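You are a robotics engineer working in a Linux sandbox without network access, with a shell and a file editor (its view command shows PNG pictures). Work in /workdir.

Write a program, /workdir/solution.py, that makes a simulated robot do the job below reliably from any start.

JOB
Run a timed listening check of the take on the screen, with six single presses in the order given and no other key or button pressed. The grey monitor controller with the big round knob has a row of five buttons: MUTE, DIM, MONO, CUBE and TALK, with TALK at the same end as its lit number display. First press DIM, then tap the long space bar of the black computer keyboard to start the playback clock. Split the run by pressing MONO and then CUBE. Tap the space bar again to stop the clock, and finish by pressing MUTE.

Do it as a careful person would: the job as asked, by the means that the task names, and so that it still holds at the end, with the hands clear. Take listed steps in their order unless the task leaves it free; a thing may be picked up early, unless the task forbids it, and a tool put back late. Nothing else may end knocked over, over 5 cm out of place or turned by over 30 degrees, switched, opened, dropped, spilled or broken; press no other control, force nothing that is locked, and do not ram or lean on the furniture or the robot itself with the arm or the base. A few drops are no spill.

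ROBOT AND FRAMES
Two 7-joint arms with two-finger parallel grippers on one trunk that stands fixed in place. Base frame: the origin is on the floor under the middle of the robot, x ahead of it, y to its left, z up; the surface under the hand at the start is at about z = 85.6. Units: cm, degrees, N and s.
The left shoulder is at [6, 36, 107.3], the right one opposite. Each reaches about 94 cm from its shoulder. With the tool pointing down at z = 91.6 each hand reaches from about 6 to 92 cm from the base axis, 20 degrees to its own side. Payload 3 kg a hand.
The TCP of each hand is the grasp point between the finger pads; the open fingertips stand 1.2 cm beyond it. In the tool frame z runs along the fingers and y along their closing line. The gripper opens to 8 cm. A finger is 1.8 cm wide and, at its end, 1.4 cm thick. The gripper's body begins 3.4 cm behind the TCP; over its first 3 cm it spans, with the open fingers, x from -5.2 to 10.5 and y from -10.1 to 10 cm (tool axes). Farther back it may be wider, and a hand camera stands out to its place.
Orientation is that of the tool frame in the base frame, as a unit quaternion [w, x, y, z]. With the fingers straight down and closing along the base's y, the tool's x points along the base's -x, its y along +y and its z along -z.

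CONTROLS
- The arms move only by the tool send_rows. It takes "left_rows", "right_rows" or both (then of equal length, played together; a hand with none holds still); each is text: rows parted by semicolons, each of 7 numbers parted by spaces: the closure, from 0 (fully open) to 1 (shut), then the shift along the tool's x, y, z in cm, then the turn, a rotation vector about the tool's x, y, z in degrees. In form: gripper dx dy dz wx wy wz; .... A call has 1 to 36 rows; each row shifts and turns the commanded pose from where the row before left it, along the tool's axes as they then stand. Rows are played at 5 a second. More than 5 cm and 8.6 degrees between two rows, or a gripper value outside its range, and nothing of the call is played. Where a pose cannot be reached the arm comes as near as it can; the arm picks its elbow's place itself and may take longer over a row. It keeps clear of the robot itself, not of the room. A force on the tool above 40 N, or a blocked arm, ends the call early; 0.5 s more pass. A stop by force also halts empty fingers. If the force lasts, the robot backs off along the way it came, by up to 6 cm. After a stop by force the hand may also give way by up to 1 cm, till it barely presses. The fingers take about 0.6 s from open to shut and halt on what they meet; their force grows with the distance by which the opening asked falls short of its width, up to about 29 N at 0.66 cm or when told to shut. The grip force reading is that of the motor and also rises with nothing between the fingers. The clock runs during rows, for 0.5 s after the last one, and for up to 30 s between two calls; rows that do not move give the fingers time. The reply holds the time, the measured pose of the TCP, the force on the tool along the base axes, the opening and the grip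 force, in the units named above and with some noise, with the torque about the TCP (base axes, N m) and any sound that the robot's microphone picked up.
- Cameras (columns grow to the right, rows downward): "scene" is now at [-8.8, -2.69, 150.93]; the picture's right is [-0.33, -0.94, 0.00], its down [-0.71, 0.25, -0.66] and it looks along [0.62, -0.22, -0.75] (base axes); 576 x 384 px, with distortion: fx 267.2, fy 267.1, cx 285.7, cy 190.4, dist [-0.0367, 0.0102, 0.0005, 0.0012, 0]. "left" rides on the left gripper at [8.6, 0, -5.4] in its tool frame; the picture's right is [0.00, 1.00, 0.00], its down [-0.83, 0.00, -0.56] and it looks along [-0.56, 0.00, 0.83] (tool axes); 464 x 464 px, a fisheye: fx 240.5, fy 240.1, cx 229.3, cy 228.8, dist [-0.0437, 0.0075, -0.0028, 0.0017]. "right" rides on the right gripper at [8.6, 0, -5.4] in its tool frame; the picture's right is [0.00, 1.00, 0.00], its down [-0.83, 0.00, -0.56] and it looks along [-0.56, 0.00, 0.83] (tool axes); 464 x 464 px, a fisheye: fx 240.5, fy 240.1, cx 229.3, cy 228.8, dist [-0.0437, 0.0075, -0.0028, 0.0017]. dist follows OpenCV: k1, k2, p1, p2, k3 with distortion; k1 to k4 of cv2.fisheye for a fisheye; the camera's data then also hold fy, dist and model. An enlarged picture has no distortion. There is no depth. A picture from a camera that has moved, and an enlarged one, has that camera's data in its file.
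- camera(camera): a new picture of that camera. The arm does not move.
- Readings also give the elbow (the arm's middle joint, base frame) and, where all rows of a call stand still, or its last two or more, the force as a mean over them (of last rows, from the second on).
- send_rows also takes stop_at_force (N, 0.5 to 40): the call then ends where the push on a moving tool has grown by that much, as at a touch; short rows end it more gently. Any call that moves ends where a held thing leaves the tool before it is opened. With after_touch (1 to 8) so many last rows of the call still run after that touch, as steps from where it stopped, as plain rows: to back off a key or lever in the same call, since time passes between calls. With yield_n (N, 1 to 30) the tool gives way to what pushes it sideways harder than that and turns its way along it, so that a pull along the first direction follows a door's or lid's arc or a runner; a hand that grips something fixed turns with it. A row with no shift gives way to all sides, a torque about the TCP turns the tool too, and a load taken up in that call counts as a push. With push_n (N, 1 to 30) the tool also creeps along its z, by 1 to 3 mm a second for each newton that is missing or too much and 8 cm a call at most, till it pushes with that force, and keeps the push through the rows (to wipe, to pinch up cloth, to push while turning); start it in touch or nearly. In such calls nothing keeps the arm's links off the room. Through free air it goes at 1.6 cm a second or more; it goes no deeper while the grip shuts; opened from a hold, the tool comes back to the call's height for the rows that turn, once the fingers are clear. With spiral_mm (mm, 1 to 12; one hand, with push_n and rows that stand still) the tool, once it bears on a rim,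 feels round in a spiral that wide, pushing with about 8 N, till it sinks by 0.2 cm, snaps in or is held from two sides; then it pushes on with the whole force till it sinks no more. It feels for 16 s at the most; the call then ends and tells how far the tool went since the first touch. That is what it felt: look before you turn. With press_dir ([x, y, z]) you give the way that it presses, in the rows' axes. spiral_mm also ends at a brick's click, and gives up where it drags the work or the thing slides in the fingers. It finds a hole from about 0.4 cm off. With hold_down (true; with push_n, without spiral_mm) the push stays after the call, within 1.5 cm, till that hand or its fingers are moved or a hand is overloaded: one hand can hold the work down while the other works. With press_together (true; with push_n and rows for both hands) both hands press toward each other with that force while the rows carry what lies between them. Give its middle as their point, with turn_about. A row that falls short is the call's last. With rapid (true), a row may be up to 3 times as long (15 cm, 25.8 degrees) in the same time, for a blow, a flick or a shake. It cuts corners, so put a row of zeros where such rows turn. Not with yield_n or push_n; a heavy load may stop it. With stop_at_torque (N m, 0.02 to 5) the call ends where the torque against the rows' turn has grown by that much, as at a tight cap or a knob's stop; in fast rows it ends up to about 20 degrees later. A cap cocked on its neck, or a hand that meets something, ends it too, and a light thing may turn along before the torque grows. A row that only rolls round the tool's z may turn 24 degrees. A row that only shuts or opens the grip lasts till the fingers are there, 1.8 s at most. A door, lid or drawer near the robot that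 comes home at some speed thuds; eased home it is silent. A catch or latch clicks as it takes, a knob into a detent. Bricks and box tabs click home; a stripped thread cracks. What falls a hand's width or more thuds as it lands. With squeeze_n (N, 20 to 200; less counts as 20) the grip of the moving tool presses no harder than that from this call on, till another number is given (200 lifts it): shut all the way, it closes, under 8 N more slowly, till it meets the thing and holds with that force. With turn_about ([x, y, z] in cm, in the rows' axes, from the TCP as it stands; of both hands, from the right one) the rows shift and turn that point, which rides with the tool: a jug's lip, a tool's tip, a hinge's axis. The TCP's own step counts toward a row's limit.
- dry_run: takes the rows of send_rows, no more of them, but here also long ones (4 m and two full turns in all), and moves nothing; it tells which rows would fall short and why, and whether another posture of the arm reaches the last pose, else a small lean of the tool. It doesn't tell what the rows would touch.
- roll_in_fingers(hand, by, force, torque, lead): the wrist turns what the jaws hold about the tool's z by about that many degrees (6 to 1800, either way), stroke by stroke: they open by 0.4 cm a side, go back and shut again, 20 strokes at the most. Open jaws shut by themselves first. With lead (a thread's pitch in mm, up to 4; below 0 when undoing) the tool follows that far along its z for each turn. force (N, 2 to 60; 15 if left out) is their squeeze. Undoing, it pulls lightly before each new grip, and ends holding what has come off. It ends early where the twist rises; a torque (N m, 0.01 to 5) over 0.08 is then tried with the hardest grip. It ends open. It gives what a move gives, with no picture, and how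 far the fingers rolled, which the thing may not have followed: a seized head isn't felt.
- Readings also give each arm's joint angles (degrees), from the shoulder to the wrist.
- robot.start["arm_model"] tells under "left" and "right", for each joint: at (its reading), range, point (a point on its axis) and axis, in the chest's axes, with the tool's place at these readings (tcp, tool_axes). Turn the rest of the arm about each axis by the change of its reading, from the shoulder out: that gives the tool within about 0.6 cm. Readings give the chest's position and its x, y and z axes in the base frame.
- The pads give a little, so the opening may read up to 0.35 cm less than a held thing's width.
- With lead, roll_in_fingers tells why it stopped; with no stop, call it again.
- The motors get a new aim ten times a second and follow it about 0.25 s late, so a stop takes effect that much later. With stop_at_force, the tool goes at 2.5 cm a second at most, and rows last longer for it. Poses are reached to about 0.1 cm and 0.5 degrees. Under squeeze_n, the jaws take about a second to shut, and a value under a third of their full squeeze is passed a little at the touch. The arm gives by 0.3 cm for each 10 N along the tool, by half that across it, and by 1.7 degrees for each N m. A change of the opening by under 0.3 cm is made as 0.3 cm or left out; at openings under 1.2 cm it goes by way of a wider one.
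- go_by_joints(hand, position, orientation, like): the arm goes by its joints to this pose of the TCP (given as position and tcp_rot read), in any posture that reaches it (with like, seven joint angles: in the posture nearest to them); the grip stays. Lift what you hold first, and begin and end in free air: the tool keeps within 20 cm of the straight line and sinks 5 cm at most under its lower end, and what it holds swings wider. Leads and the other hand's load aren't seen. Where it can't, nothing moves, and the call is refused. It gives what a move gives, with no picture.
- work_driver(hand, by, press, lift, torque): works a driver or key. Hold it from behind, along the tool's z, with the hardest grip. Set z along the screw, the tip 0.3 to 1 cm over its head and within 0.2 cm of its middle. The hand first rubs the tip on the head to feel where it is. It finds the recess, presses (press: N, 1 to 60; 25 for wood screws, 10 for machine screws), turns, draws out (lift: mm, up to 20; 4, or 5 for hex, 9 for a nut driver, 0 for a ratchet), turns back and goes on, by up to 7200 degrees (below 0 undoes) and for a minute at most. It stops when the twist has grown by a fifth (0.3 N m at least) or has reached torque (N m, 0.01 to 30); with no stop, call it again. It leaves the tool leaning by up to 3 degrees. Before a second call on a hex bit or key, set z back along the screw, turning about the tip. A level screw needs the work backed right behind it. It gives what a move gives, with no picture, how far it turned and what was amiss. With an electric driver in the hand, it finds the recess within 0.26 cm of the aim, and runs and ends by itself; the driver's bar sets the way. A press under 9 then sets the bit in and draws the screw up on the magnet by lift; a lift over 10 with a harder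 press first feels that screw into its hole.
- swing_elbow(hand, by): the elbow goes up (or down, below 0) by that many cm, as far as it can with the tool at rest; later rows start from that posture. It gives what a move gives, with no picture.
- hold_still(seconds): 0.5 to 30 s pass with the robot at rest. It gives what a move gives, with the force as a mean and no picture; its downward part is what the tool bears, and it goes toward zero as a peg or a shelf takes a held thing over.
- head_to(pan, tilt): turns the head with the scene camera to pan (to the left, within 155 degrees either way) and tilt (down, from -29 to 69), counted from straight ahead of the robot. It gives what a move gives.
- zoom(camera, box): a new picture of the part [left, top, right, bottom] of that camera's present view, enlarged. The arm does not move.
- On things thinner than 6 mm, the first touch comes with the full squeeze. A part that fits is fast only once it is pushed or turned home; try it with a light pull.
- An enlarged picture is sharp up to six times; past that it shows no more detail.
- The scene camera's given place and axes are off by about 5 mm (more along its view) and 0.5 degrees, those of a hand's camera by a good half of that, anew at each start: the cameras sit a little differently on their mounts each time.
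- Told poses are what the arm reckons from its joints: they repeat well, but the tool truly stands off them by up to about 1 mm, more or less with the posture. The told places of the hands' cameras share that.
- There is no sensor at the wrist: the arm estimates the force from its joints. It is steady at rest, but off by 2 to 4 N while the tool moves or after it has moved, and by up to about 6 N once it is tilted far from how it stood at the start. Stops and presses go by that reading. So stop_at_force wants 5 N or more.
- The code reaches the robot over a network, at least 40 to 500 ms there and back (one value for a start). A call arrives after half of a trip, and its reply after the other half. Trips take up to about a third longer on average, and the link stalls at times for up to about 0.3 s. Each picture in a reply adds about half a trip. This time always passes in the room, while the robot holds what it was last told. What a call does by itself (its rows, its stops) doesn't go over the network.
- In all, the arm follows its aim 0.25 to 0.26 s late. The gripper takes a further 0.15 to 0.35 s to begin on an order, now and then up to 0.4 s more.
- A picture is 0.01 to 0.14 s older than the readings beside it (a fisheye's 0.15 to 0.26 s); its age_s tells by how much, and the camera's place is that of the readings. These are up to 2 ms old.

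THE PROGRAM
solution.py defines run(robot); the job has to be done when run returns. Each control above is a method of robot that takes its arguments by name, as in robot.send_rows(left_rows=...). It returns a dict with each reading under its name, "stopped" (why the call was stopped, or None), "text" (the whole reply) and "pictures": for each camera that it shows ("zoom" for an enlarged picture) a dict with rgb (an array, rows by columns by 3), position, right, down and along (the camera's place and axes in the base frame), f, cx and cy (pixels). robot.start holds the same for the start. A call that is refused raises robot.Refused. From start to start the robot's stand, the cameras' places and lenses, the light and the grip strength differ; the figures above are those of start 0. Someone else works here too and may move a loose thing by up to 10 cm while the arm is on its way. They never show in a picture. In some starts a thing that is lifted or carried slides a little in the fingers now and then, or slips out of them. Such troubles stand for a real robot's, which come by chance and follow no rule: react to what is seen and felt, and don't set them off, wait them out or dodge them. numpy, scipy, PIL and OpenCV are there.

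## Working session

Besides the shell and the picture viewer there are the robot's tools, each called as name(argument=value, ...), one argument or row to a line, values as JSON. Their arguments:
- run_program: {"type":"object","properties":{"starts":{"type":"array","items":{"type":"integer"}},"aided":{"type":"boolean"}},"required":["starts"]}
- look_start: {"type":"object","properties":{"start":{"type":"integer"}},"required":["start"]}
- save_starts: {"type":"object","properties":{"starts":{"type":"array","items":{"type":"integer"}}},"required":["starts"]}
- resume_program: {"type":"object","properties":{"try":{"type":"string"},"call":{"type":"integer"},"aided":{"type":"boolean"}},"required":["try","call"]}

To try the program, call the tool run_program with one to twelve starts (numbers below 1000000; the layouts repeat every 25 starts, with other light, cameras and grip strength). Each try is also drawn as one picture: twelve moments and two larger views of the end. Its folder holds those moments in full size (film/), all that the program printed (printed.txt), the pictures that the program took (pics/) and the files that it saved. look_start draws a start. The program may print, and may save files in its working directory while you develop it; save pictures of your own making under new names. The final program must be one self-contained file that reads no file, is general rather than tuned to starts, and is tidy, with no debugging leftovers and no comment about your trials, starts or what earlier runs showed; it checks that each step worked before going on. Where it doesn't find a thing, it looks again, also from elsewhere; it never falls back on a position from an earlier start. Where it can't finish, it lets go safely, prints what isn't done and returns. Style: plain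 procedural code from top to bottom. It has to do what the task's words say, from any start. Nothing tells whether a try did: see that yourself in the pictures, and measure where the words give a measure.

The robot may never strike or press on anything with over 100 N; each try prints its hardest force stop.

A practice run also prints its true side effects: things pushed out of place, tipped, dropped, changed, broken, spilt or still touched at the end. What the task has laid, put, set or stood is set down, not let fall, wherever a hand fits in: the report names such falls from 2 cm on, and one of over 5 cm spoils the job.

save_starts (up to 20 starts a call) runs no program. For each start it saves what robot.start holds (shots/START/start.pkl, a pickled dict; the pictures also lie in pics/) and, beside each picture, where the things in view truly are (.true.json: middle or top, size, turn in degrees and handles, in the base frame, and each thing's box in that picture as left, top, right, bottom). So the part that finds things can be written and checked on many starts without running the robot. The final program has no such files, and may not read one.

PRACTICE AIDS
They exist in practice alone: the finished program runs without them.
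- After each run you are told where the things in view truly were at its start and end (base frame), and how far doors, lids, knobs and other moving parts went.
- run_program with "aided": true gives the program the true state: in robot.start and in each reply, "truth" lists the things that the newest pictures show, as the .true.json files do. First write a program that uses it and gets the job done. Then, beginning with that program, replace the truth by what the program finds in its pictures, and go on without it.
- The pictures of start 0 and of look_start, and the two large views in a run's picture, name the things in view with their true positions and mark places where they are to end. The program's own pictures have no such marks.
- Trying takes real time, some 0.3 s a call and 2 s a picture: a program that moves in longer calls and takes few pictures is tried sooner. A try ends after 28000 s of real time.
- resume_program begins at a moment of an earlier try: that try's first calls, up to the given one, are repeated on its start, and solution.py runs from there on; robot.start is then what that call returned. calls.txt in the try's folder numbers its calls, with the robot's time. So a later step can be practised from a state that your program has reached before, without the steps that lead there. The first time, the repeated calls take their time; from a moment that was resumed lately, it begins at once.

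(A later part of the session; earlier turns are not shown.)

run_program(
  starts=[0,1,2,3,4,5,6,7],
  aided=true,
)

```text
start 0: the program ran to its end; ended at 2437 s after 2541 calls; force stops 0; side effects: none; picture: runs/041_start0/film.png
truly, at the start (base frame, cm): dim button middle [36.7, 6.3, 89.4], slid to -0.0 (shut 0.0, open 0.2); Space key middle [53.7, -24.0, 87.3], slid to -0.0 (shut 0.0, open 0.3); mono button middle [36.7, 3.9, 89.4], slid to -0.0 (shut 0.0, open 0.2); cube button middle [36.7, 1.5, 89.4], slid to -0.0 (shut 0.0, open 0.2); mute button middle [36.7, 8.7, 89.4], slid to -0.0 (shut 0.0, open 0.2); upper equaliser input knob middle [74.5, -15.5, 109.4], turned to 0.0 degrees (shut -135.0, open 135.0); power sequencer amp button middle [75.2, 20.6, 108.8], slid to -0.0 (shut 0.0, open 0.2); power sequencer valve button middle [75.2, 22.7, 108.8], slid to -0.0 (shut 0.0, open 0.2); upper equaliser gain knob middle [74.5, -23.7, 109.5], turned to -68.0 degrees (shut -135.0, open 135.0); power sequencer rack button middle [75.2, 24.8, 108.8], slid to -0.0 (shut 0.0, open 0.2); upper equaliser line button middle [75.2, -18.5, 108.8], slid to -0.0 (shut 0.0, open 0.2); upper equaliser phase button middle [75.2, -20.2, 108.8], slid to -0.0 (shut 0.0, open 0.2); power sequencer desk button middle [75.2, 26.9, 108.8], slid to -0.0 (shut 0.0, open 0.2); lower equaliser input knob middle [74.5, -15.5, 105.2], turned to -68.0 degrees (shut -135.0, open 135.0); lower equaliser gain knob middle [74.5, -23.7, 105.1], turned to 0.0 degrees (shut -135.0, open 135.0); upper equaliser low knob middle [74.5, -27.7, 109.4], turned to 0.0 degrees (shut -135.0, open 135.0)
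truly, at the end (base frame, cm): dim button middle [36.7, 6.3, 89.4], slid to -0.0 (shut 0.0, open 0.2); Space key middle [53.7, -24.0, 87.3], slid to -0.0 (shut 0.0, open 0.3); mono button middle [36.7, 3.9, 89.4], slid to -0.0 (shut 0.0, open 0.2); cube button middle [36.7, 1.5, 89.4], slid to -0.0 (shut 0.0, open 0.2); mute button middle [36.7, 8.7, 89.4], slid to -0.0 (shut 0.0, open 0.2); main volume knob middle [42.8, 4.3, 91.2], turned to -68.0 degrees (shut -135.0, open 135.0); talk button middle [36.7, -0.9, 89.4], slid to -0.0 (shut 0.0, open 0.2); monitor controller middle [42.1, 3.9, 88.5], turned -90.0 degrees; pick tin middle [42.5, 19.5, 86.7], turned -90.0 degrees; guitar pick middle [39.0, 46.7, 85.7], turned 10.0 degrees; front valve middle [60.5, 44.3, 94.7], turned -90.0 degrees; spare valve middle [51.3, 32.7, 91.7], turned -86.0 degrees; valve stand middle [51.5, 30.0, 87.0], turned -86.0 degrees; Ctrl key middle [53.4, -12.3, 87.3], slid to -0.0 (shut 0.0, open 0.3); valve amplifier middle [65.0, 47.1, 92.1], turned -90.0 degrees; Fn key middle [53.4, -14.6, 87.3], slid to -0.0 (shut 0.0, open 0.3)
truly, parts that move: dim button slides from 0 (shut) to 2 (open) mm: -0 at the start, -0 to 2 on the way, -0 at the end; Space key slides from 0 (shut) to 3 (open) mm: -0 at the start, -0 to 3 on the way, -0 at the end; mono button slides from 0 (shut) to 2 (open) mm: -0 at the start, -0 to 2 on the way, -0 at the end; cube button slides from 0 (shut) to 2 (open) mm: -0 at the start, -0 to 2 on the way, -0 at the end; mute button slides from 0 (shut) to 2 (open) mm: -0 at the start, -0 to 2 on the way, -0 at the end; upper equaliser input knob turns from -135 (shut) to 135 (open) degrees: 0 at the start, 0 to 0 on the way, 0 at the end; power sequencer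 amp button slides from 0 (shut) to 2 (open) mm: -0 at the start, -0 to -0 on the way, -0 at the end; power sequencer valve button slides from 0 (shut) to 2 (open) mm: -0 at the start, -0 to -0 on the way, -0 at the end
300 ['DIM', 'MONO']

start 1: the program ran to its end; ended at 2932 s after 2611 calls; force stops 0; side effects: none; picture: runs/041_start1/film.png
truly, at the start (base frame, cm): dim button middle [41.7, 11.3, 89.4], slid to -0.0 (shut 0.0, open 0.2); Space key middle [58.7, -19.0, 87.3], slid to -0.0 (shut 0.0, open 0.3); mono button middle [41.7, 8.9, 89.4], slid to -0.0 (shut 0.0, open 0.2); cube button middle [41.7, 6.5, 89.4], slid to -0.0 (shut 0.0, open 0.2); mute button middle [41.7, 13.7, 89.4], slid to -0.0 (shut 0.0, open 0.2); upper equaliser input knob middle [79.5, -10.5, 109.4], turned to 0.0 degrees (shut -135.0, open 135.0); upper equaliser gain knob middle [79.5, -18.7, 109.5], turned to -68.0 degrees (shut -135.0, open 135.0); upper equaliser phase button middle [80.2, -15.2, 108.8], slid to -0.0 (shut 0.0, open 0.2); upper equaliser line button middle [80.2, -13.5, 108.8], slid to -0.0 (shut 0.0, open 0.2); upper equaliser low knob middle [79.5, -22.7, 109.4], turned to 0.0 degrees (shut -135.0, open 135.0); lower equaliser input knob middle [79.5, -10.5, 105.2], turned to -68.0 degrees (shut -135.0, open 135.0); lower equaliser gain knob middle [79.5, -18.7, 105.1], turned to 0.0 degrees (shut -135.0, open 135.0); lower equaliser phase button middle [80.2, -15.2, 104.6], slid to -0.0 (shut 0.0, open 0.2); lower equaliser low knob middle [79.5, -22.7, 105.1], turned to 68.0 degrees (shut -135.0, open 135.0); upper equaliser mid knob middle [79.5, -26.7, 109.4], turned to 0.0 degrees (shut -135.0, open 135.0); main volume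 knob middle [47.9, 9.3, 91.2], turned to -68.0 degrees (shut -135.0, open 135.0)
truly, at the end (base frame, cm): dim button middle [41.7, 11.3, 89.4], slid to -0.0 (shut 0.0, open 0.2); Space key middle [58.7, -19.0, 87.3], slid to -0.0 (shut 0.0, open 0.3); mono button middle [41.7, 8.9, 89.4], slid to -0.0 (shut 0.0, open 0.2); cube button middle [41.7, 6.5, 89.4], slid to -0.0 (shut 0.0, open 0.2); mute button middle [41.7, 13.7, 89.4], slid to -0.0 (shut 0.0, open 0.2); main volume knob middle [47.8, 9.3, 91.2], turned to -68.0 degrees (shut -135.0, open 135.0); talk button middle [41.7, 4.1, 89.4], slid to -0.0 (shut 0.0, open 0.2); monitor controller middle [47.1, 8.9, 88.5], turned -90.0 degrees; pick tin middle [47.5, 24.5, 86.7], turned -90.0 degrees; guitar pick middle [44.0, 51.7, 85.7], turned 10.0 degrees; spare valve middle [56.3, 37.7, 91.7], turned -86.0 degrees; valve stand middle [56.5, 35.0, 87.0], turned -86.0 degrees; front valve middle [65.5, 49.3, 94.7], turned -90.0 degrees; Ctrl key middle [58.4, -7.3, 87.3], slid to -0.0 (shut 0.0, open 0.3); Fn key middle [58.4, -9.6, 87.3], slid to -0.0 (shut 0.0, open 0.3); Shift key middle [60.3, -8.2, 87.3], slid to -0.0 (shut 0.0, open 0.3)
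truly, parts that move: dim button slides from 0 (shut) to 2 (open) mm: -0 at the start, -0 to 2 on the way, -0 at the end; Space key slides from 0 (shut) to 3 (open) mm: -0 at the start, -0 to 3 on the way, -0 at the end; mono button slides from 0 (shut) to 2 (open) mm: -0 at the start, -0 to 2 on the way, -0 at the end; cube button slides from 0 (shut) to 2 (open) mm: -0 at the start, -0 to 2 on the way, -0 at the end; mute button slides from 0 (shut) to 2 (open) mm: -0 at the start, -0 to 2 on the way, -0 at the end; upper equaliser input knob turns from -135 (shut) to 135 (open) degrees: 0 at the start, 0 to 0 on the way, 0 at the end; upper equaliser gain knob turns from -135 (shut) to 135 (open) degrees: -68 at the start, -68 to -68 on the way, -68 at the end; upper equaliser phase button slides from 0 (shut) to 2 (open) mm: -0 at the start, -0 to -0 on the way, -0 at the end
300 ['CUBE']

start 2: the program ran to its end; ended at 2579 s after 2592 calls; force stops 0; side effects: none; picture: runs/041_start2/film.png
truly, at the start (base frame, cm): dim button middle [36.7, 11.3, 89.4], slid to -0.0 (shut 0.0, open 0.2); Space key middle [53.7, -19.0, 87.3], slid to -0.0 (shut 0.0, open 0.3); mono button middle [36.7, 8.9, 89.4], slid to -0.0 (shut 0.0, open 0.2); cube button middle [36.7, 6.5, 89.4], slid to -0.0 (shut 0.0, open 0.2); mute button middle [36.7, 13.7, 89.4], slid to -0.0 (shut 0.0, open 0.2); power sequencer valve button middle [75.2, 27.8, 108.8], slid to -0.0 (shut 0.0, open 0.2); power sequencer rack button middle [75.2, 29.9, 108.8], slid to -0.0 (shut 0.0, open 0.2); power sequencer amp button middle [75.2, 25.7, 108.8], slid to -0.0 (shut 0.0, open 0.2); power sequencer desk button middle [75.2, 32.0, 108.8], slid to -0.0 (shut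 0.0, open 0.2); power sequencer main button middle [75.2, 34.1, 108.8], slid to -0.0 (shut 0.0, open 0.2); audio interface pad button middle [75.2, 33.0, 105.7], slid to -0.0 (shut 0.0, open 0.2); audio interface tone button middle [75.2, 34.7, 105.7], slid to -0.0 (shut 0.0, open 0.2); audio interface meter button middle [75.2, 33.0, 103.8], slid to -0.0 (shut 0.0, open 0.2); audio interface link button middle [75.2, 34.7, 103.8], slid to -0.0 (shut 0.0, open 0.2); audio interface gain knob middle [74.5, 37.4, 105.0], turned to 0.0 degrees (shut -135.0, open 135.0); upper preamp trim knob middle [74.5, 34.0, 100.3], turned to 0.0 degrees (shut -135.0, open 135.0)
truly, at the end (base frame, cm): dim button middle [36.7, 11.3, 89.4], slid to -0.0 (shut 0.0, open 0.2); Space key middle [53.7, -19.0, 87.3], slid to -0.0 (shut 0.0, open 0.3); mono button middle [36.7, 8.9, 89.4], slid to -0.0 (shut 0.0, open 0.2); cube button middle [36.7, 6.5, 89.4], slid to -0.0 (shut 0.0, open 0.2); mute button middle [36.7, 13.7, 89.4], slid to -0.0 (shut 0.0, open 0.2); main volume knob middle [42.8, 9.3, 91.2], turned to -68.0 degrees (shut -135.0, open 135.0); talk button middle [36.7, 4.1, 89.4], slid to -0.0 (shut 0.0, open 0.2); monitor controller middle [42.1, 8.9, 88.5], turned -90.0 degrees; pick tin middle [42.5, 24.5, 86.7], turned -90.0 degrees; spare valve middle [51.3, 37.7, 91.7], turned -86.0 degrees; guitar pick middle [39.0, 51.7, 85.7], turned 10.0 degrees; front valve middle [60.5, 49.3, 94.7], turned -90.0 degrees; valve stand middle [51.5, 35.0, 87.0], turned -86.0 degrees; Ctrl key middle [53.4, -7.2, 87.3], slid to -0.0 (shut 0.0, open 0.3); valve amplifier volume knob middle [62.5, 44.7, 88.4], turned to -135.0 degrees (shut -135.0, open 135.0); valve amplifier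 middle [65.0, 52.1, 92.1], turned -90.0 degrees
truly, parts that move: dim button slides from 0 (shut) to 2 (open) mm: -0 at the start, -0 to 2 on the way, -0 at the end; Space key slides from 0 (shut) to 3 (open) mm: -0 at the start, -0 to 3 on the way, -0 at the end; mono button slides from 0 (shut) to 2 (open) mm: -0 at the start, -0 to 2 on the way, -0 at the end; cube button slides from 0 (shut) to 2 (open) mm: -0 at the start, -0 to 2 on the way, -0 at the end; mute button slides from 0 (shut) to 2 (open) mm: -0 at the start, -0 to 2 on the way, -0 at the end; power sequencer valve button slides from 0 (shut) to 2 (open) mm: -0 at the start, -0 to -0 on the way, -0 at the end; power sequencer rack button slides from 0 (shut) to 2 (open) mm: -0 at the start, -0 to -0 on the way, -0 at the end; power sequencer amp button slides from 0 (shut) to 2 (open) mm: -0 at the start, -0 to -0 on the way, -0 at the end
300 ['CUBE']

start 3: the program ran to its end; ended at 2664 s after 2612 calls; force stops 0; side effects: none; picture: runs/041_start3/film.png
truly, at the start (base frame, cm): dim button middle [36.7, 6.3, 89.4], slid to -0.0 (shut 0.0, open 0.2); Space key middle [53.7, -24.0, 87.3], slid to -0.0 (shut 0.0, open 0.3); mono button middle [36.7, 3.9, 89.4], slid to -0.0 (shut 0.0, open 0.2); cube button middle [36.7, 1.5, 89.4], slid to -0.0 (shut 0.0, open 0.2); mute button middle [36.7, 8.7, 89.4], slid to -0.0 (shut 0.0, open 0.2); power sequencer rack button middle [75.2, 24.8, 108.8], slid to -0.0 (shut 0.0, open 0.2); power sequencer desk button middle [75.2, 26.9, 108.8], slid to -0.0 (shut 0.0, open 0.2); power sequencer valve button middle [75.2, 22.7, 108.8], slid to -0.0 (shut 0.0, open 0.2); power sequencer main button middle [75.2, 29.0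, 108.8], slid to -0.0 (shut 0.0, open 0.2); audio interface pad button middle [75.2, 27.9, 105.7], slid to -0.0 (shut 0.0, open 0.2); power sequencer amp button middle [75.2, 20.6, 108.8], slid to -0.0 (shut 0.0, open 0.2); audio interface tone button middle [75.2, 29.6, 105.7], slid to -0.0 (shut 0.0, open 0.2); audio interface meter button middle [75.2, 27.9, 103.8], slid to -0.0 (shut 0.0, open 0.2); audio interface link button middle [75.2, 29.6, 103.8], slid to -0.0 (shut 0.0, open 0.2); audio interface gain knob middle [74.5, 32.4, 105.0], turned to 0.0 degrees (shut -135.0, open 135.0); upper preamp trim knob middle [74.5, 29.0, 100.3], turned to 0.0 degrees (shut -135.0, open 135.0)
truly, at the end (base frame, cm): dim button middle [36.7, 6.3, 89.4], slid to -0.0 (shut 0.0, open 0.2); Space key middle [53.7, -24.0, 87.3], slid to -0.0 (shut 0.0, open 0.3); mono button middle [36.7, 3.9, 89.4], slid to -0.0 (shut 0.0, open 0.2); cube button middle [36.7, 1.5, 89.4], slid to -0.0 (shut 0.0, open 0.2); mute button middle [36.7, 8.7, 89.4], slid to -0.0 (shut 0.0, open 0.2); main volume knob middle [42.8, 4.3, 91.2], turned to -68.0 degrees (shut -135.0, open 135.0); talk button middle [36.7, -0.9, 89.4], slid to -0.0 (shut 0.0, open 0.2); monitor controller middle [42.1, 3.9, 88.5], turned -90.0 degrees; pick tin middle [42.5, 19.5, 86.7], turned -90.0 degrees; guitar pick middle [39.0, 46.7, 85.7], turned 10.0 degrees; front valve middle [60.5, 44.3, 94.7], turned -90.0 degrees; spare valve middle [51.3, 32.7, 91.7], turned -86.0 degrees; valve stand middle [51.5, 30.0, 87.0], turned -86.0 degrees; Ctrl key middle [53.4, -12.3, 87.3], slid to -0.0 (shut 0.0, open 0.3); valve amplifier middle [65.0, 47.1, 92.1], turned -90.0 degrees; rear valve middle [68.5, 44.3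, 94.7], turned -90.0 degrees
truly, parts that move: dim button slides from 0 (shut) to 2 (open) mm: -0 at the start, -0 to 2 on the way, -0 at the end; Space key slides from 0 (shut) to 3 (open) mm: -0 at the start, -0 to 3 on the way, -0 at the end; mono button slides from 0 (shut) to 2 (open) mm: -0 at the start, -0 to 2 on the way, -0 at the end; cube button slides from 0 (shut) to 2 (open) mm: -0 at the start, -0 to 2 on the way, -0 at the end; mute button slides from 0 (shut) to 2 (open) mm: -0 at the start, -0 to 2 on the way, -0 at the end; power sequencer rack button slides from 0 (shut) to 2 (open) mm: -0 at the start, -0 to -0 on the way, -0 at the end; power sequencer desk button slides from 0 (shut) to 2 (open) mm: -0 at the start, -0 to -0 on the way, -0 at the end; power sequencer valve button slides from 0 (shut) to 2 (open) mm: -0 at the start, -0 to -0 on the way, -0 at the end
300 ['space bar', 'space bar', 'space bar', 'space bar', 'space bar']

start 4: the program ran to its end; ended at 2612 s after 2624 calls; force stops 0; side effects: none; picture: runs/041_start4/film.png
truly, at the start (base frame, cm): dim button middle [41.7, 11.3, 89.4], slid to -0.0 (shut 0.0, open 0.2); Space key middle [58.7, -19.0, 87.3], slid to -0.0 (shut 0.0, open 0.3); mono button middle [41.7, 8.9, 89.4], slid to -0.0 (shut 0.0, open 0.2); cube button middle [41.7, 6.5, 89.4], slid to -0.0 (shut 0.0, open 0.2); mute button middle [41.7, 13.7, 89.4], slid to -0.0 (shut 0.0, open 0.2); spare valve middle [56.3, 37.7, 91.7], turned -86.0 degrees; valve stand middle [56.5, 35.0, 87.0], turned -86.0 degrees; power sequencer desk button middle [80.2, 31.9, 108.8], slid to -0.0 (shut 0.0, open 0.2); power sequencer rack button middle [80.2, 29.8, 108.8], slid to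 -0.0 (shut 0.0, open 0.2); power sequencer main button middle [80.2, 34.0, 108.8], slid to -0.0 (shut 0.0, open 0.2); power sequencer valve button middle [80.2, 27.7, 108.8], slid to -0.0 (shut 0.0, open 0.2); audio interface pad button middle [80.2, 32.9, 105.7], slid to -0.0 (shut 0.0, open 0.2); power sequencer amp button middle [80.2, 25.6, 108.8], slid to -0.0 (shut 0.0, open 0.2); audio interface tone button middle [80.2, 34.6, 105.7], slid to -0.0 (shut 0.0, open 0.2); audio interface gain knob middle [79.5, 37.4, 105.0], turned to 0.0 degrees (shut -135.0, open 135.0); audio interface meter button middle [80.2, 32.9, 103.8], slid to -0.0 (shut 0.0, open 0.2)
truly, at the end (base frame, cm): dim button middle [41.7, 11.3, 89.4], slid to -0.0 (shut 0.0, open 0.2); Space key middle [58.7, -19.0, 87.3], slid to -0.0 (shut 0.0, open 0.3); mono button middle [41.7, 8.9, 89.4], slid to -0.0 (shut 0.0, open 0.2); cube button middle [41.7, 6.5, 89.4], slid to -0.0 (shut 0.0, open 0.2); mute button middle [41.7, 13.7, 89.4], slid to -0.0 (shut 0.0, open 0.2); main volume knob middle [47.8, 9.3, 91.2], turned to -68.0 degrees (shut -135.0, open 135.0); talk button middle [41.7, 4.1, 89.4], slid to -0.0 (shut 0.0, open 0.2); monitor controller middle [47.1, 8.9, 88.5], turned -90.0 degrees; pick tin middle [47.5, 24.5, 86.7], turned -90.0 degrees; guitar pick middle [44.0, 51.7, 85.7], turned 10.0 degrees; spare valve middle [56.3, 37.7, 91.7], turned -86.0 degrees; valve stand middle [56.5, 35.0, 87.0], turned -86.0 degrees; front valve middle [65.5, 49.3, 94.7], turned -90.0 degrees; Ctrl key middle [58.4, -7.3, 87.3], slid to -0.0 (shut 0.0, open 0.3); Fn key middle [58.4, -9.6, 87.3], slid to -0.0 (shut 0.0, open 0.3); Shift key middle [60.3, -8.2, 87.3], slid to -0.0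 (shut 0.0, open 0.3)
truly, parts that move: dim button slides from 0 (shut) to 2 (open) mm: -0 at the start, -0 to 2 on the way, -0 at the end; Space key slides from 0 (shut) to 3 (open) mm: -0 at the start, -0 to 3 on the way, -0 at the end; mono button slides from 0 (shut) to 2 (open) mm: -0 at the start, -0 to 2 on the way, -0 at the end; cube button slides from 0 (shut) to 2 (open) mm: -0 at the start, -0 to 2 on the way, -0 at the end; mute button slides from 0 (shut) to 2 (open) mm: -0 at the start, -0 to 2 on the way, -0 at the end; power sequencer desk button slides from 0 (shut) to 2 (open) mm: -0 at the start, -0 to -0 on the way, -0 at the end; power sequencer rack button slides from 0 (shut) to 2 (open) mm: -0 at the start, -0 to -0 on the way, -0 at the end; power sequencer main button slides from 0 (shut) to 2 (open) mm: -0 at the start, -0 to -0 on the way, -0 at the end
300 ['space bar', 'space bar', 'CUBE']

start 5: the program ran to its end; ended at 2863 s after 2653 calls; force stops 0; side effects: none; picture: runs/041_start5/film.png
truly, at the start (base frame, cm): dim button middle [36.7, 11.3, 89.4], slid to -0.0 (shut 0.0, open 0.2); Space key middle [53.7, -19.0, 87.3], slid to -0.0 (shut 0.0, open 0.3); mono button middle [36.7, 8.9, 89.4], slid to -0.0 (shut 0.0, open 0.2); cube button middle [36.7, 6.5, 89.4], slid to -0.0 (shut 0.0, open 0.2); mute button middle [36.7, 13.7, 89.4], slid to -0.0 (shut 0.0, open 0.2); upper equaliser low knob middle [74.5, -22.7, 109.4], turned to 0.0 degrees (shut -135.0, open 135.0); upper equaliser mid knob middle [74.5, -26.7, 109.4], turned to 0.0 degrees (shut -135.0, open 135.0); upper equaliser gain knob middle [74.5, -18.7, 109.5], turned to -68.0 degrees (shut -135.0, open 135.0); lower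 equaliser low knob middle [74.5, -22.7, 105.1], turned to 68.0 degrees (shut -135.0, open 135.0); lower equaliser mid knob middle [74.5, -26.7, 105.1], turned to 0.0 degrees (shut -135.0, open 135.0); lower equaliser gain knob middle [74.5, -18.7, 105.1], turned to 0.0 degrees (shut -135.0, open 135.0); upper equaliser high knob middle [74.5, -30.7, 109.4], turned to 0.0 degrees (shut -135.0, open 135.0); lower equaliser high knob middle [74.5, -30.7, 105.2], turned to -68.0 degrees (shut -135.0, open 135.0); upper equaliser phase button middle [75.2, -15.2, 108.8], slid to -0.0 (shut 0.0, open 0.2); compressor link button middle [75.2, -23.8, 100.6], slid to -0.0 (shut 0.0, open 0.2); left compressor output knob middle [74.5, -19.8, 100.6], turned to 40.0 degrees (shut -135.0, open 135.0)
truly, at the end (base frame, cm): dim button middle [36.7, 11.3, 89.4], slid to -0.0 (shut 0.0, open 0.2); Space key middle [53.7, -19.0, 87.3], slid to -0.0 (shut 0.0, open 0.3); mono button middle [36.7, 8.9, 89.4], slid to -0.0 (shut 0.0, open 0.2); cube button middle [36.7, 6.5, 89.4], slid to -0.0 (shut 0.0, open 0.2); mute button middle [36.7, 13.7, 89.4], slid to -0.0 (shut 0.0, open 0.2); main volume knob middle [42.8, 9.3, 91.2], turned to -68.0 degrees (shut -135.0, open 135.0); talk button middle [36.7, 4.1, 89.4], slid to -0.0 (shut 0.0, open 0.2); monitor controller middle [42.1, 8.9, 88.5], turned -90.0 degrees; pick tin middle [42.5, 24.5, 86.7], turned -90.0 degrees; spare valve middle [51.3, 37.7, 91.7], turned -86.0 degrees; guitar pick middle [39.0, 51.7, 85.7], turned 10.0 degrees; front valve middle [60.5, 49.3, 94.7], turned -90.0 degrees; valve stand middle [51.5, 35.0, 87.0], turned -86.0 degrees; Ctrl key middle [53.4, -7.3, 87.3], slid to -0.0 (shut 0.0, open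 0.3); valve amplifier volume knob middle [62.5, 44.7, 88.4], turned to -135.0 degrees (shut -135.0, open 135.0); valve amplifier middle [65.0, 52.1, 92.1], turned -90.0 degrees
truly, parts that move: dim button slides from 0 (shut) to 2 (open) mm: -0 at the start, -0 to 2 on the way, -0 at the end; Space key slides from 0 (shut) to 3 (open) mm: -0 at the start, -0 to 3 on the way, -0 at the end; mono button slides from 0 (shut) to 2 (open) mm: -0 at the start, -0 to 2 on the way, -0 at the end; cube button slides from 0 (shut) to 2 (open) mm: -0 at the start, -0 to 2 on the way, -0 at the end; mute button slides from 0 (shut) to 2 (open) mm: -0 at the start, -0 to 2 on the way, -0 at the end; upper equaliser low knob turns from -135 (shut) to 135 (open) degrees: 0 at the start, 0 to 0 on the way, 0 at the end; upper equaliser mid knob turns from -135 (shut) to 135 (open) degrees: 0 at the start, 0 to 0 on the way, 0 at the end; upper equaliser gain knob turns from -135 (shut) to 135 (open) degrees: -68 at the start, -68 to -68 on the way, -68 at the end
300 ['DIM', 'DIM']

start 6: the program ran to its end; ended at 2888 s after 2669 calls; force stops 0; side effects: none; picture: runs/041_start6/film.png
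truly, at the start (base frame, cm): dim button middle [36.7, 6.3, 89.4], slid to -0.0 (shut 0.0, open 0.2); Space key middle [53.7, -24.0, 87.3], slid to -0.0 (shut 0.0, open 0.3); mono button middle [36.7, 3.9, 89.4], slid to -0.0 (shut 0.0, open 0.2); cube button middle [36.7, 1.5, 89.4], slid to -0.0 (shut 0.0, open 0.2); mute button middle [36.7, 8.7, 89.4], slid to -0.0 (shut 0.0, open 0.2); power sequencer main button middle [75.2, 29.1, 108.8], slid to -0.0 (shut 0.0, open 0.2); power sequencer desk button middle [75.2, 27.0, 108.8], slid to -0.0 (shut 0.0, open 0.2); power sequencer rack button middle [75.2, 24.9, 108.8], slid to -0.0 (shut 0.0, open 0.2); power sequencer valve button middle [75.2, 22.8, 108.8], slid to -0.0 (shut 0.0, open 0.2); audio interface pad button middle [75.2, 28.0, 105.7], slid to -0.0 (shut 0.0, open 0.2); audio interface tone button middle [75.2, 29.7, 105.7], slid to -0.0 (shut 0.0, open 0.2); audio interface gain knob middle [74.5, 32.4, 105.0], turned to 0.0 degrees (shut -135.0, open 135.0); power sequencer amp button middle [75.2, 20.6, 108.8], slid to -0.0 (shut 0.0, open 0.2); audio interface meter button middle [75.2, 28.0, 103.8], slid to -0.0 (shut 0.0, open 0.2); audio interface link button middle [75.2, 29.7, 103.8], slid to -0.0 (shut 0.0, open 0.2); upper equaliser gain knob middle [74.5, -23.7, 109.5], turned to -68.0 degrees (shut -135.0, open 135.0)
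truly, at the end (base frame, cm): dim button middle [36.7, 6.3, 89.4], slid to -0.0 (shut 0.0, open 0.2); Space key middle [53.7, -24.0, 87.3], slid to -0.0 (shut 0.0, open 0.3); mono button middle [36.7, 3.9, 89.4], slid to -0.0 (shut 0.0, open 0.2); cube button middle [36.7, 1.5, 89.4], slid to -0.0 (shut 0.0, open 0.2); mute button middle [36.7, 8.7, 89.4], slid to -0.0 (shut 0.0, open 0.2); main volume knob middle [42.8, 4.3, 91.2], turned to -68.0 degrees (shut -135.0, open 135.0); talk button middle [36.7, -0.9, 89.4], slid to -0.0 (shut 0.0, open 0.2); monitor controller middle [42.1, 3.9, 88.5], turned -90.0 degrees; pick tin middle [42.5, 19.5, 86.7], turned -90.0 degrees; guitar pick middle [39.0, 46.7, 85.7], turned 10.0 degrees; front valve middle [60.5, 44.3, 94.7], turned -90.0 degrees; spare valve middle [51.3, 32.7, 91.7], turned -86.0 degrees; valve stand middle [51.5, 30.0, 87.0], turned -86.0 degrees; Ctrl key middle [53.4, -12.2, 87.3], slid to -0.0 (shut 0.0, open 0.3); valve amplifier middle [65.0, 47.1, 92.1], turned -90.0 degrees; Fn key middle [53.4, -14.6, 87.3], slid to -0.0 (shut 0.0, open 0.3)
truly, parts that move: dim button slides from 0 (shut) to 2 (open) mm: -0 at the start, -0 to 2 on the way, -0 at the end; Space key slides from 0 (shut) to 3 (open) mm: -0 at the start, -0 to 3 on the way, -0 at the end; mono button slides from 0 (shut) to 2 (open) mm: -0 at the start, -0 to 2 on the way, -0 at the end; cube button slides from 0 (shut) to 2 (open) mm: -0 at the start, -0 to 2 on the way, -0 at the end; mute button slides from 0 (shut) to 2 (open) mm: -0 at the start, -0 to 2 on the way, -0 at the end; power sequencer main button slides from 0 (shut) to 2 (open) mm: -0 at the start, -0 to -0 on the way, -0 at the end; power sequencer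 desk button slides from 0 (shut) to 2 (open) mm: -0 at the start, -0 to -0 on the way, -0 at the end; power sequencer rack button slides from 0 (shut) to 2 (open) mm: -0 at the start, -0 to -0 on the way, -0 at the end
300 ['MONO', 'MONO', 'MONO', 'MONO']

start 7: the program ran to its end; ended at 3325 s after 2645 calls; force stops 0; side effects: none; picture: runs/041_start7/film.png
truly, at the start (base frame, cm): dim button middle [41.7, 11.3, 89.4], slid to -0.0 (shut 0.0, open 0.2); Space key middle [58.7, -19.0, 87.3], slid to -0.0 (shut 0.0, open 0.3); mono button middle [41.7, 8.9, 89.4], slid to -0.0 (shut 0.0, open 0.2); cube button middle [41.7, 6.5, 89.4], slid to -0.0 (shut 0.0, open 0.2); mute button middle [41.7, 13.7, 89.4], slid to -0.0 (shut 0.0, open 0.2); spare valve middle [56.3, 37.7, 91.7], turned -86.0 degrees; power sequencer desk button middle [80.2, 31.9, 108.8], slid to -0.0 (shut 0.0, open 0.2); power sequencer rack button middle [80.2, 29.8, 108.8], slid to -0.0 (shut 0.0, open 0.2); power sequencer main button middle [80.2, 34.0, 108.8], slid to -0.0 (shut 0.0, open 0.2); power sequencer valve button middle [80.2, 27.7, 108.8], slid to -0.0 (shut 0.0, open 0.2); audio interface pad button middle [80.2, 32.9, 105.7], slid to -0.0 (shut 0.0, open 0.2); audio interface tone button middle [80.2, 34.6, 105.7], slid to -0.0 (shut 0.0, open 0.2); valve stand middle [56.5, 35.0, 87.0], turned -86.0 degrees; audio interface gain knob middle [79.5, 37.4, 105.0], turned to 0.0 degrees (shut -135.0, open 135.0); power sequencer amp button middle [80.2, 25.6, 108.8], slid to -0.0 (shut 0.0, open 0.2); audio interface meter button middle [80.2, 32.9, 103.8], slid to -0.0 (shut 0.0, open 0.2)
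truly, at the end (base frame, cm): dim button middle [41.7, 11.3, 89.4], slid to -0.0 (shut 0.0, open 0.2); Space key middle [58.7, -19.0, 87.3], slid to -0.0 (shut 0.0, open 0.3); mono button middle [41.7, 8.9, 89.4], slid to -0.0 (shut 0.0, open 0.2); cube button middle [41.7, 6.5, 89.4], slid to -0.0 (shut 0.0, open 0.2); mute button middle [41.7, 13.7, 89.4], slid to -0.0 (shut 0.0, open 0.2); main volume knob middle [47.8, 9.3, 91.2], turned to -68.0 degrees (shut -135.0, open 135.0); talk button middle [41.7, 4.1, 89.4], slid to -0.0 (shut 0.0, open 0.2); monitor controller middle [47.1, 8.9, 88.5], turned -90.0 degrees; pick tin middle [47.5, 24.5, 86.7], turned -90.0 degrees; guitar pick middle [44.0, 51.7, 85.7], turned 10.0 degrees; spare valve middle [56.3, 37.7, 91.7], turned -86.0 degrees; valve stand middle [56.5, 35.0, 87.0], turned -86.0 degrees; front valve middle [65.5, 49.3, 94.7], turned -90.0 degrees; Ctrl key middle [58.4, -7.3, 87.3], slid to -0.0 (shut 0.0, open 0.3); Fn key middle [58.4, -9.6, 87.3], slid to -0.0 (shut 0.0, open 0.3); Shift key middle [60.3, -8.2, 87.3], slid to -0.0 (shut 0.0, open 0.3)
truly, parts that move: dim button slides from 0 (shut) to 2 (open) mm: -0 at the start, -0 to 2 on the way, -0 at the end; Space key slides from 0 (shut) to 3 (open) mm: -0 at the start, -0 to 3 on the way, -0 at the end; mono button slides from 0 (shut) to 2 (open) mm: -0 at the start, -0 to 2 on the way, -0 at the end; cube button slides from 0 (shut) to 2 (open) mm: -0 at the start, -0 to 2 on the way, -0 at the end; mute button slides from 0 (shut) to 2 (open) mm: -0 at the start, -0 to 2 on the way, -0 at the end; power sequencer desk button slides from 0 (shut) to 2 (open) mm: -0 at the start, -0 to -0 on the way, -0 at the end; power sequencer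 rack button slides from 0 (shut) to 2 (open) mm: -0 at the start, -0 to -0 on the way, -0 at the end; power sequencer main button slides from 0 (shut) to 2 (open) mm: -0 at the start, -0 to -0 on the way, -0 at the end
300 ['DIM', 'space bar', 'MONO', 'MONO', 'CUBE', 'CUBE']
```

```bash
cd /workdir && cp main.py solution.py && python - <<'E'
import pickle,glob,numpy as np
nb=ns=fb=fs=0
for s in range(8):
    D=pickle.load(open(f'runs/041_start{s}/real.pkl','rb'))
    for i,d in enumerate(D):
        bar=d['name']=='space bar'
        bad=d['before']==d['after']
        if bar: ns+=1; fs+=bad
        else: nb+=1; fb+=bad
        if bad:
            print(s,i,d['name'],d['clicked'],d['before'],' | '.join('%.2f q%.2f %s F%.1f'%(d['z']-t[0],t[1],(t[2] or '')[:14],t[4]) for t in d['trace']))
print(nb,fb,ns,fs)
E
```

```text
0 18 DIM True False -0.33 q-0.00  F0.3 | -0.22 q-0.00  F0.2 | -0.17 q0.01  F1.2 | -0.04 q0.12 click F1.1 | -2.45 q-0.00  F0.0
0 170 MONO True False -0.43 q-0.00  F0.4 | -0.35 q-0.00  F1.0 | -0.22 q-0.00  F-0.3 | -0.16 q-0.00  F0.3 | -0.09 q0.04  F0.8 | 0.04 q0.16 click F1.2 | -2.41 q-0.00  F-1.5
1 234 CUBE True False -0.35 q-0.00  F0.7 | -0.25 q-0.00  F0.5 | -0.14 q-0.00  F0.0 | -0.09 q-0.00  F0.4 | 0.01 q0.06 click F0.7 | -2.37 q-0.00  F-2.1
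2 224 CUBE True False -0.30 q-0.00  F-1.1 | -0.19 q-0.00  F-0.7 | -0.09 q-0.00  F-0.6 | -0.02 q-0.00  F0.8 | 0.20 q0.19 click F2.5 | -2.20 q-0.00  F-0.7
3 59 space bar True True -0.33 q-0.00  F-0.2 | -0.23 q-0.00  F-0.1 | -0.12 q-0.00  F-0.5 | -0.02 q-0.00  F-0.6 | 0.27 q0.20 click F-0.3 | -2.20 q-0.00  F-1.4
3 68 space bar True True -0.32 q-0.00  F-0.4 | -0.22 q-0.00  F0.0 | -0.12 q-0.00  F-0.3 | -0.05 q-0.00  F-0.4 | 0.26 q0.19 click F0.6 | -2.25 q-0.00  F0.7
3 104 space bar True False -0.36 q-0.00  F1.1 | -0.26 q-0.00  F0.7 | -0.17 q-0.00  F0.7 | -0.03 q-0.00  F0.8 | 0.21 q0.19 click F1.1 | -2.28 q-0.00  F-0.9
3 115 space bar True False -0.34 q-0.00  F-1.8 | -0.23 q-0.00  F-2.4 | -0.13 q-0.00  F-1.7 | -0.02 q-0.00  F-1.0 | 0.26 q0.19 click F0.2 | -2.29 q-0.00  F-2.0
3 117 space bar True True -0.35 q-0.00  F-0.8 | -0.25 q-0.00  F-1.0 | -0.14 q-0.00  F-0.2 | -0.04 q-0.00  F0.0 | 0.23 q0.20 click F-0.3 | -2.28 q-0.00  F-0.9
4 71 space bar True True -0.37 q-0.00  F1.9 | -0.24 q-0.00  F1.5 | -0.13 q-0.00  F1.1 | -0.02 q-0.00  F0.8 | 0.21 q0.14 click F0.4 | -2.22 q-0.00  F-1.1
4 130 space bar True True -0.37 q-0.00  F1.2 | -0.26 q-0.00  F0.6 | -0.16 q-0.00  F0.4 | -0.03 q-0.00  F0.1 | 0.21 q0.16 click F1.0 | -2.32 q-0.00  F-0.8
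4 225 CUBE True True -0.37 q-0.00  F0.7 | -0.27 q-0.00  F1.0 | -0.17 q-0.00  F0.6 | -0.11 q-0.00  F1.4 | 0.01 q0.09 click F1.2 | -2.38 q-0.00  F-1.2
5 6 DIM True False -0.41 q-0.00  F0.5 | -0.32 q-0.00  F-0.1 | -0.22 q-0.00  F0.1 | -0.11 q-0.00  F0.1 | -0.05 q0.00  F0.9 | 0.17 q0.20 click F3.1 | -2.20 q-0.00  F-0.2
5 42 DIM True True -0.44 q-0.00  F0.1 | -0.33 q-0.00  F0.3 | -0.22 q-0.00  F0.5 | -0.14 q-0.00  F1.3 | -0.09 q0.01  F2.0 | 0.01 q0.09 click F2.5 | -2.38 q-0.00  F-0.2
6 166 MONO True False -0.36 q-0.00  F0.4 | -0.25 q-0.00  F0.6 | -0.13 q-0.00  F0.4 | -0.08 q0.01  F1.7 | 0.02 q0.11 click F2.3 | -2.39 q-0.00  F0.3
6 167 MONO True False -0.40 q-0.00  F2.0 | -0.31 q-0.00  F2.3 | -0.20 q-0.00  F2.0 | -0.12 q-0.00  F1.9 | -0.07 q0.02  F3.4 | 0.16 q0.20 click F5.2 | -2.15 q-0.00  F0.2
6 182 MONO True False -0.42 q-0.00  F1.0 | -0.33 q-0.00  F0.9 | -0.22 q-0.00  F0.5 | -0.10 q-0.00  F1.3 | -0.04 q-0.00  F2.1 | 0.18 q0.20 click F4.6 | -2.22 q-0.00  F1.0
6 183 MONO True False -0.36 q-0.00  F1.7 | -0.26 q-0.00  F1.5 | -0.13 q-0.00  F1.6 | -0.08 q0.01  F2.6 | -0.04 q0.06  F2.8 | 0.18 q0.20 click F5.9 | -2.14 q-0.00  F0.1
7 30 DIM True False -0.35 q-0.00  F0.4 | -0.25 q-0.00  F0.5 | -0.14 q-0.00  F0.8 | -0.09 q0.03  F1.7 | 0.00 q0.11 click F1.7 | -2.43 q-0.00  F-0.4
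7 115 space bar True True -0.36 q-0.00  F1.3 | -0.25 q-0.00  F1.0 | -0.15 q-0.00  F0.6 | -0.05 q-0.00  F0.1 | 0.17 q0.11  F0.0 | 0.35 q0.30 click F3.2 | -1.92 q-0.00  F0.6
7 178 MONO True False -0.41 q-0.00  F0.5 | -0.29 q-0.00  F0.2 | -0.20 q-0.00  F0.0 | -0.14 q-0.00  F1.2 | -0.08 q0.05  F1.1 | 0.02 q0.12 click F1.7 | -2.37 q-0.00  F-0.9
7 195 MONO True False -0.32 q-0.00  F0.1 | -0.21 q-0.00  F1.0 | -0.10 q-0.00  F1.1 | -0.05 q0.02  F1.8 | 0.18 q0.20 click F3.5 | -2.20 q-0.00  F1.0
7 236 CUBE True False -0.35 q-0.00  F1.7 | -0.25 q-0.00  F1.3 | -0.15 q-0.00  F1.3 | -0.09 q-0.00  F2.4 | 0.01 q0.10 click F2.4 | -2.38 q-0.00  F-1.8
7 245 CUBE True False -0.29 q-0.00  F0.7 | -0.29 q-0.00  F0.7 | -0.15 q-0.00  F-0.5 | -0.10 q0.00  F1.0 | 0.01 q0.12 click F1.5 | -2.46 q-0.00  F-0.5
1600 16 800 8
```

```bash
cd /workdir && python - <<'E'
import pickle,glob,numpy as np
R=[]
for s in range(8):
    D=pickle.load(open(f'runs/041_start{s}/real.pkl','rb'))
    bad=[d['before']==d['after'] for d in D]
    for i,d in enumerate(D):
        mis = bad[i] and ((i and bad[i-1]) or (i+1<len(D) and bad[i+1]))
        tr=d['trace']
        k=[j for j,t in enumerate(tr) if t[2] and 'click' in t[2]]
        if not k: print('noclick',s,i); continue
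        k0=k[0]
        R.append((s,d['name']=='space bar',bad[i] and not mis,tr[k0][1],tr[k0-1][1],tr[k0-1][0]-tr[k0][0],len(k),k0==len(tr)-1,tr[k0][2], tr[k0][4]))
import collections
print(collections.Counter((r[1],r[8],r[6],r[7],r[2]) for r in R))
for bar in (0,1):
    A=np.array([r[:8] for r in R if r[1]==bar],float)
    print('bar',bar)
    e=np.arange(0,0.34,0.02)
    for a,b in zip(e,e[1:]):
        m=(A[:,3]>=a-.001)&(A[:,3]<b-.001)
        if m.sum(): print(' qend %.2f n %d bad %d'%(a,m.sum(),A[m,2].sum()))
    for a,b in [(-1,.005),(.005,.03),(.03,.06),(.06,.1),(.1,.2),(.2,.4)]:
        m=(A[:,4]>=a)&(A[:,4]<b)
        if m.sum(): print(' qprev %.2f n %d bad %d'%(a,m.sum(),A[m,2].sum()))
    for a,b in [(-1,.15),(.15,.22),(.22,1)]:
        m=(A[:,5]>=a)&(A[:,5]<b)
        if m.sum(): print(' step %.2f n %d bad %d'%(a,m.sum(),A[m,2].sum()))
E
ls runs/*/*.pkl | sed 's/_start[0-9]*//' | sort | uniq -c; ls *.py
```

```text
Counter({(False, 'click', 1, False, np.False_): 1588, (True, 'click', 1, False, np.False_): 792, (False, 'click', 1, False, True): 12, (True, 'click', 1, False, True): 8})
bar 0
 qend 0.06 n 9 bad 1
 qend 0.08 n 125 bad 2
 qend 0.10 n 125 bad 2
 qend 0.12 n 93 bad 3
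 qend 0.14 n 92 bad 0
 qend 0.16 n 109 bad 1
 qend 0.18 n 250 bad 1
 qend 0.20 n 797 bad 2
 qprev -1.00 n 685 bad 6
 qprev 0.01 n 267 bad 3
 qprev 0.03 n 496 bad 3
 qprev 0.06 n 152 bad 0
 step -1.00 n 358 bad 9
 step 0.15 n 783 bad 2
 step 0.22 n 459 bad 1
bar 1
 qend 0.06 n 1 bad 0
 qend 0.08 n 3 bad 0
 qend 0.10 n 3 bad 0
 qend 0.12 n 43 bad 0
 qend 0.14 n 63 bad 1
 qend 0.16 n 78 bad 1
 qend 0.18 n 73 bad 3
 qend 0.20 n 69 bad 2
 qend 0.22 n 66 bad 0
 qend 0.24 n 72 bad 0
 qend 0.26 n 86 bad 0
 qend 0.28 n 106 bad 0
 qend 0.30 n 137 bad 1
 qprev -1.00 n 540 bad 7
 qprev 0.01 n 60 bad 0
 qprev 0.03 n 71 bad 0
 qprev 0.06 n 103 bad 0
 qprev 0.10 n 26 bad 1
 step -1.00 n 78 bad 0
 step 0.15 n 113 bad 1
 step 0.22 n 609 bad 7
      2 runs/006/log.pkl
     12 runs/016/log.pkl
      6 runs/017/log.pkl
      1 runs/018/log.pkl
     10 runs/019/log.pkl
      2 runs/020/log.pkl
      1 runs/025/probe.pkl
      1 runs/026/probe.pkl
      5 runs/027/big.pkl
      4 runs/028/big.pkl
      3 runs/029/big.pkl
      8 runs/031/big.pkl
      1 runs/032/when.pkl
      1 runs/033/phase.pkl
     10 runs/034/phase.pkl
      6 runs/035/phase.pkl
      1 runs/036/grid.pkl
      1 runs/037/grid.pkl
      4 runs/038/phase.pkl
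      6 runs/039/phase.pkl
      8 runs/041/real.pkl
an.py
an2.py
an3.py
an4.py
an5.py
an6.py
an7.py
bias.py
body.py
collect.py
dev.py
dev_big.py
dev_big2.py
dev_clock.py
dev_dir.py
dev_geo.py
dev_grid.py
dev_moved.py
dev_phase.py
dev_probe.py
dev_probe2.py
dev_real.py
dev_rep.py
dev_silent.py
dev_step.py
dev_tap.py
dev_when.py
exp.py
kbdbg.py
lib.py
main.py
main_tilt.py
main_v1.py
margins.py
mont.py
ov.py
plotprobe.py
showlog.py
solution.py
t1.py
t2.py
t3.py
t4.py
t5.py
t6.py
t7.py
t8.py
var.py
```

```bash
cd /workdir && cat dev_phase.py; echo ------; cat an7.py; echo -----; for r in 033 034 035 038 039; do d=$(ls -d runs/${r}_* | head -1); echo "== $d"; sed -n '/^import pickle/,$p' $d/solution.py | grep -n -i -E "variant|VAR|mode" | head -12; done
```

```text
import pickle
def run(robot):
    state.clear()
    state.update(reply=robot.start, mount_error=np.zeros(6))
    park(robot, 'left')
    rng = np.random.default_rng(int(robot.start['left_position'][0] * 100) + SEED)
    data = []
    def rows(R, *shifts):
        return send(robot, [(*(s @ R), 0, 0, 0) for s in shifts])
    for name, geoms, reps in PLAN:
        touch, R0, lamp = hover_over(robot, name)
        key = name.lower() + ' button' if name in BUTTONS else 'Space key'
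        now = lambda: ([t['now'] for t in state['reply']['truth'] if t['name'] == key] + [-1])[0]
        w = state['reply']['right_grip_width'] / 2
        tip = np.array([0, -w - 1.4, 1.2]) if lamp is not None else np.array([0, 0, 1.2])
        top = touch + R0 @ tip
        n = -UP if lamp is None else -device_axes(CONTROLLER, middle_and_yaw(state[CONTROLLER['name']])[1])[:, 2]
        limit = 0.11 if lamp is None else 0.075
        if lamp is None:
            clock_runs(robot)
            robot.head_to(pan=state['screen'][0], tilt=state['screen'][1])
        def on():
            if lamp is not None:
                return lamp_is_lit(robot, lamp)
            red = robot.camera(camera='scene')['pictures']['scene']['rgb'][..., 0]
            return cv2.matchTemplate(red, state['screen'][2], cv2.TM_CCOEFF_NORMED).max() < 0.72
        def depth():
            p, Q = pose(state['reply'])
            return float((p + Q @ tip - top) @ n)
        for lean in geoms:
            R = R0 @ turn('x', lean)
            move(robot, top - R @ tip + 1.0 * UP, R)
            click = move(robot, top - R @ tip + 0.3 * UP, R, stride=0.6)
            for k in range(9):
                if click: break
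                click = rows(R, -0.1 * UP)
            zero = depth() - now() if now() > 0 else depth() - limit - 0.05
            record = None
            for rep in range(reps + 1):
                size = rng.choice([.1, .2, .2, .3])
                start = rng.uniform(limit - size + 0.0, limit - 0.04)
                off = rng.uniform(-1, 1, 3) * [.12, .15, 0]
                off -= UP * (off @ n) / (UP @ n)
                goal = top + off - R @ tip - (zero + start) * UP
                p = pose(state['reply'])[0]
                early = rows(R, 0.8 * UP, goal + 0.25 * UP - (p + 0.8 * UP), -0.15 * UP, -0.1 * UP, 0 * UP)
                before = on()
                if record is not None:
                    data.append(dict(record, after=before, next_early=early))
                record = dict(name=name, lean=lean, size=size, zero=zero, before=before, early=early, d0=depth() - zero, q0=now())
                if not early:
                    record['click'] = rows(R, -size * UP)
                    record.update(d1=depth() - zero, q1=now(), stopped=state['reply']['stopped'])
            move(robot, top - R @ tip + HOVER * UP, R)
        pickle.dump(data, open('phase.pkl', 'wb'))
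    send(robot, [(0, 0, -3, 0, 0, 0)] * 5)
    good = [d for d in data if d.get('click') and not d['next_early']]
    print(len(data), len(good), sum(d['before'] == d['after'] for d in good))
SEED = 0
N = 110
PLAN = [('DIM', [0, 6.4], N), ('MONO', [0, 6.4], N), ('space bar', [0], 3 * N), ('CUBE', [0, 6.4], N), ('MUTE', [0, 6.4], N)]
------
import pickle,glob,numpy as np
out,text=pickle.load(open(sorted(glob.glob('runs/*/grid.pkl'))[-1],'rb'))
for step,kw,L in out:
    print(step,kw,L[0].tolist())
    d=np.diff(L,axis=0)*100
    for i,n in enumerate(['x','y','z']+['j%d'%j for j in range(7)]+['t']): print('  %-2s'%n,' '.join('%3d'%round(v) for v in d[:,i]))
-----
== runs/033_start0
== runs/034_start0
== runs/035_start0
== runs/038_start1
== runs/039_start0
```

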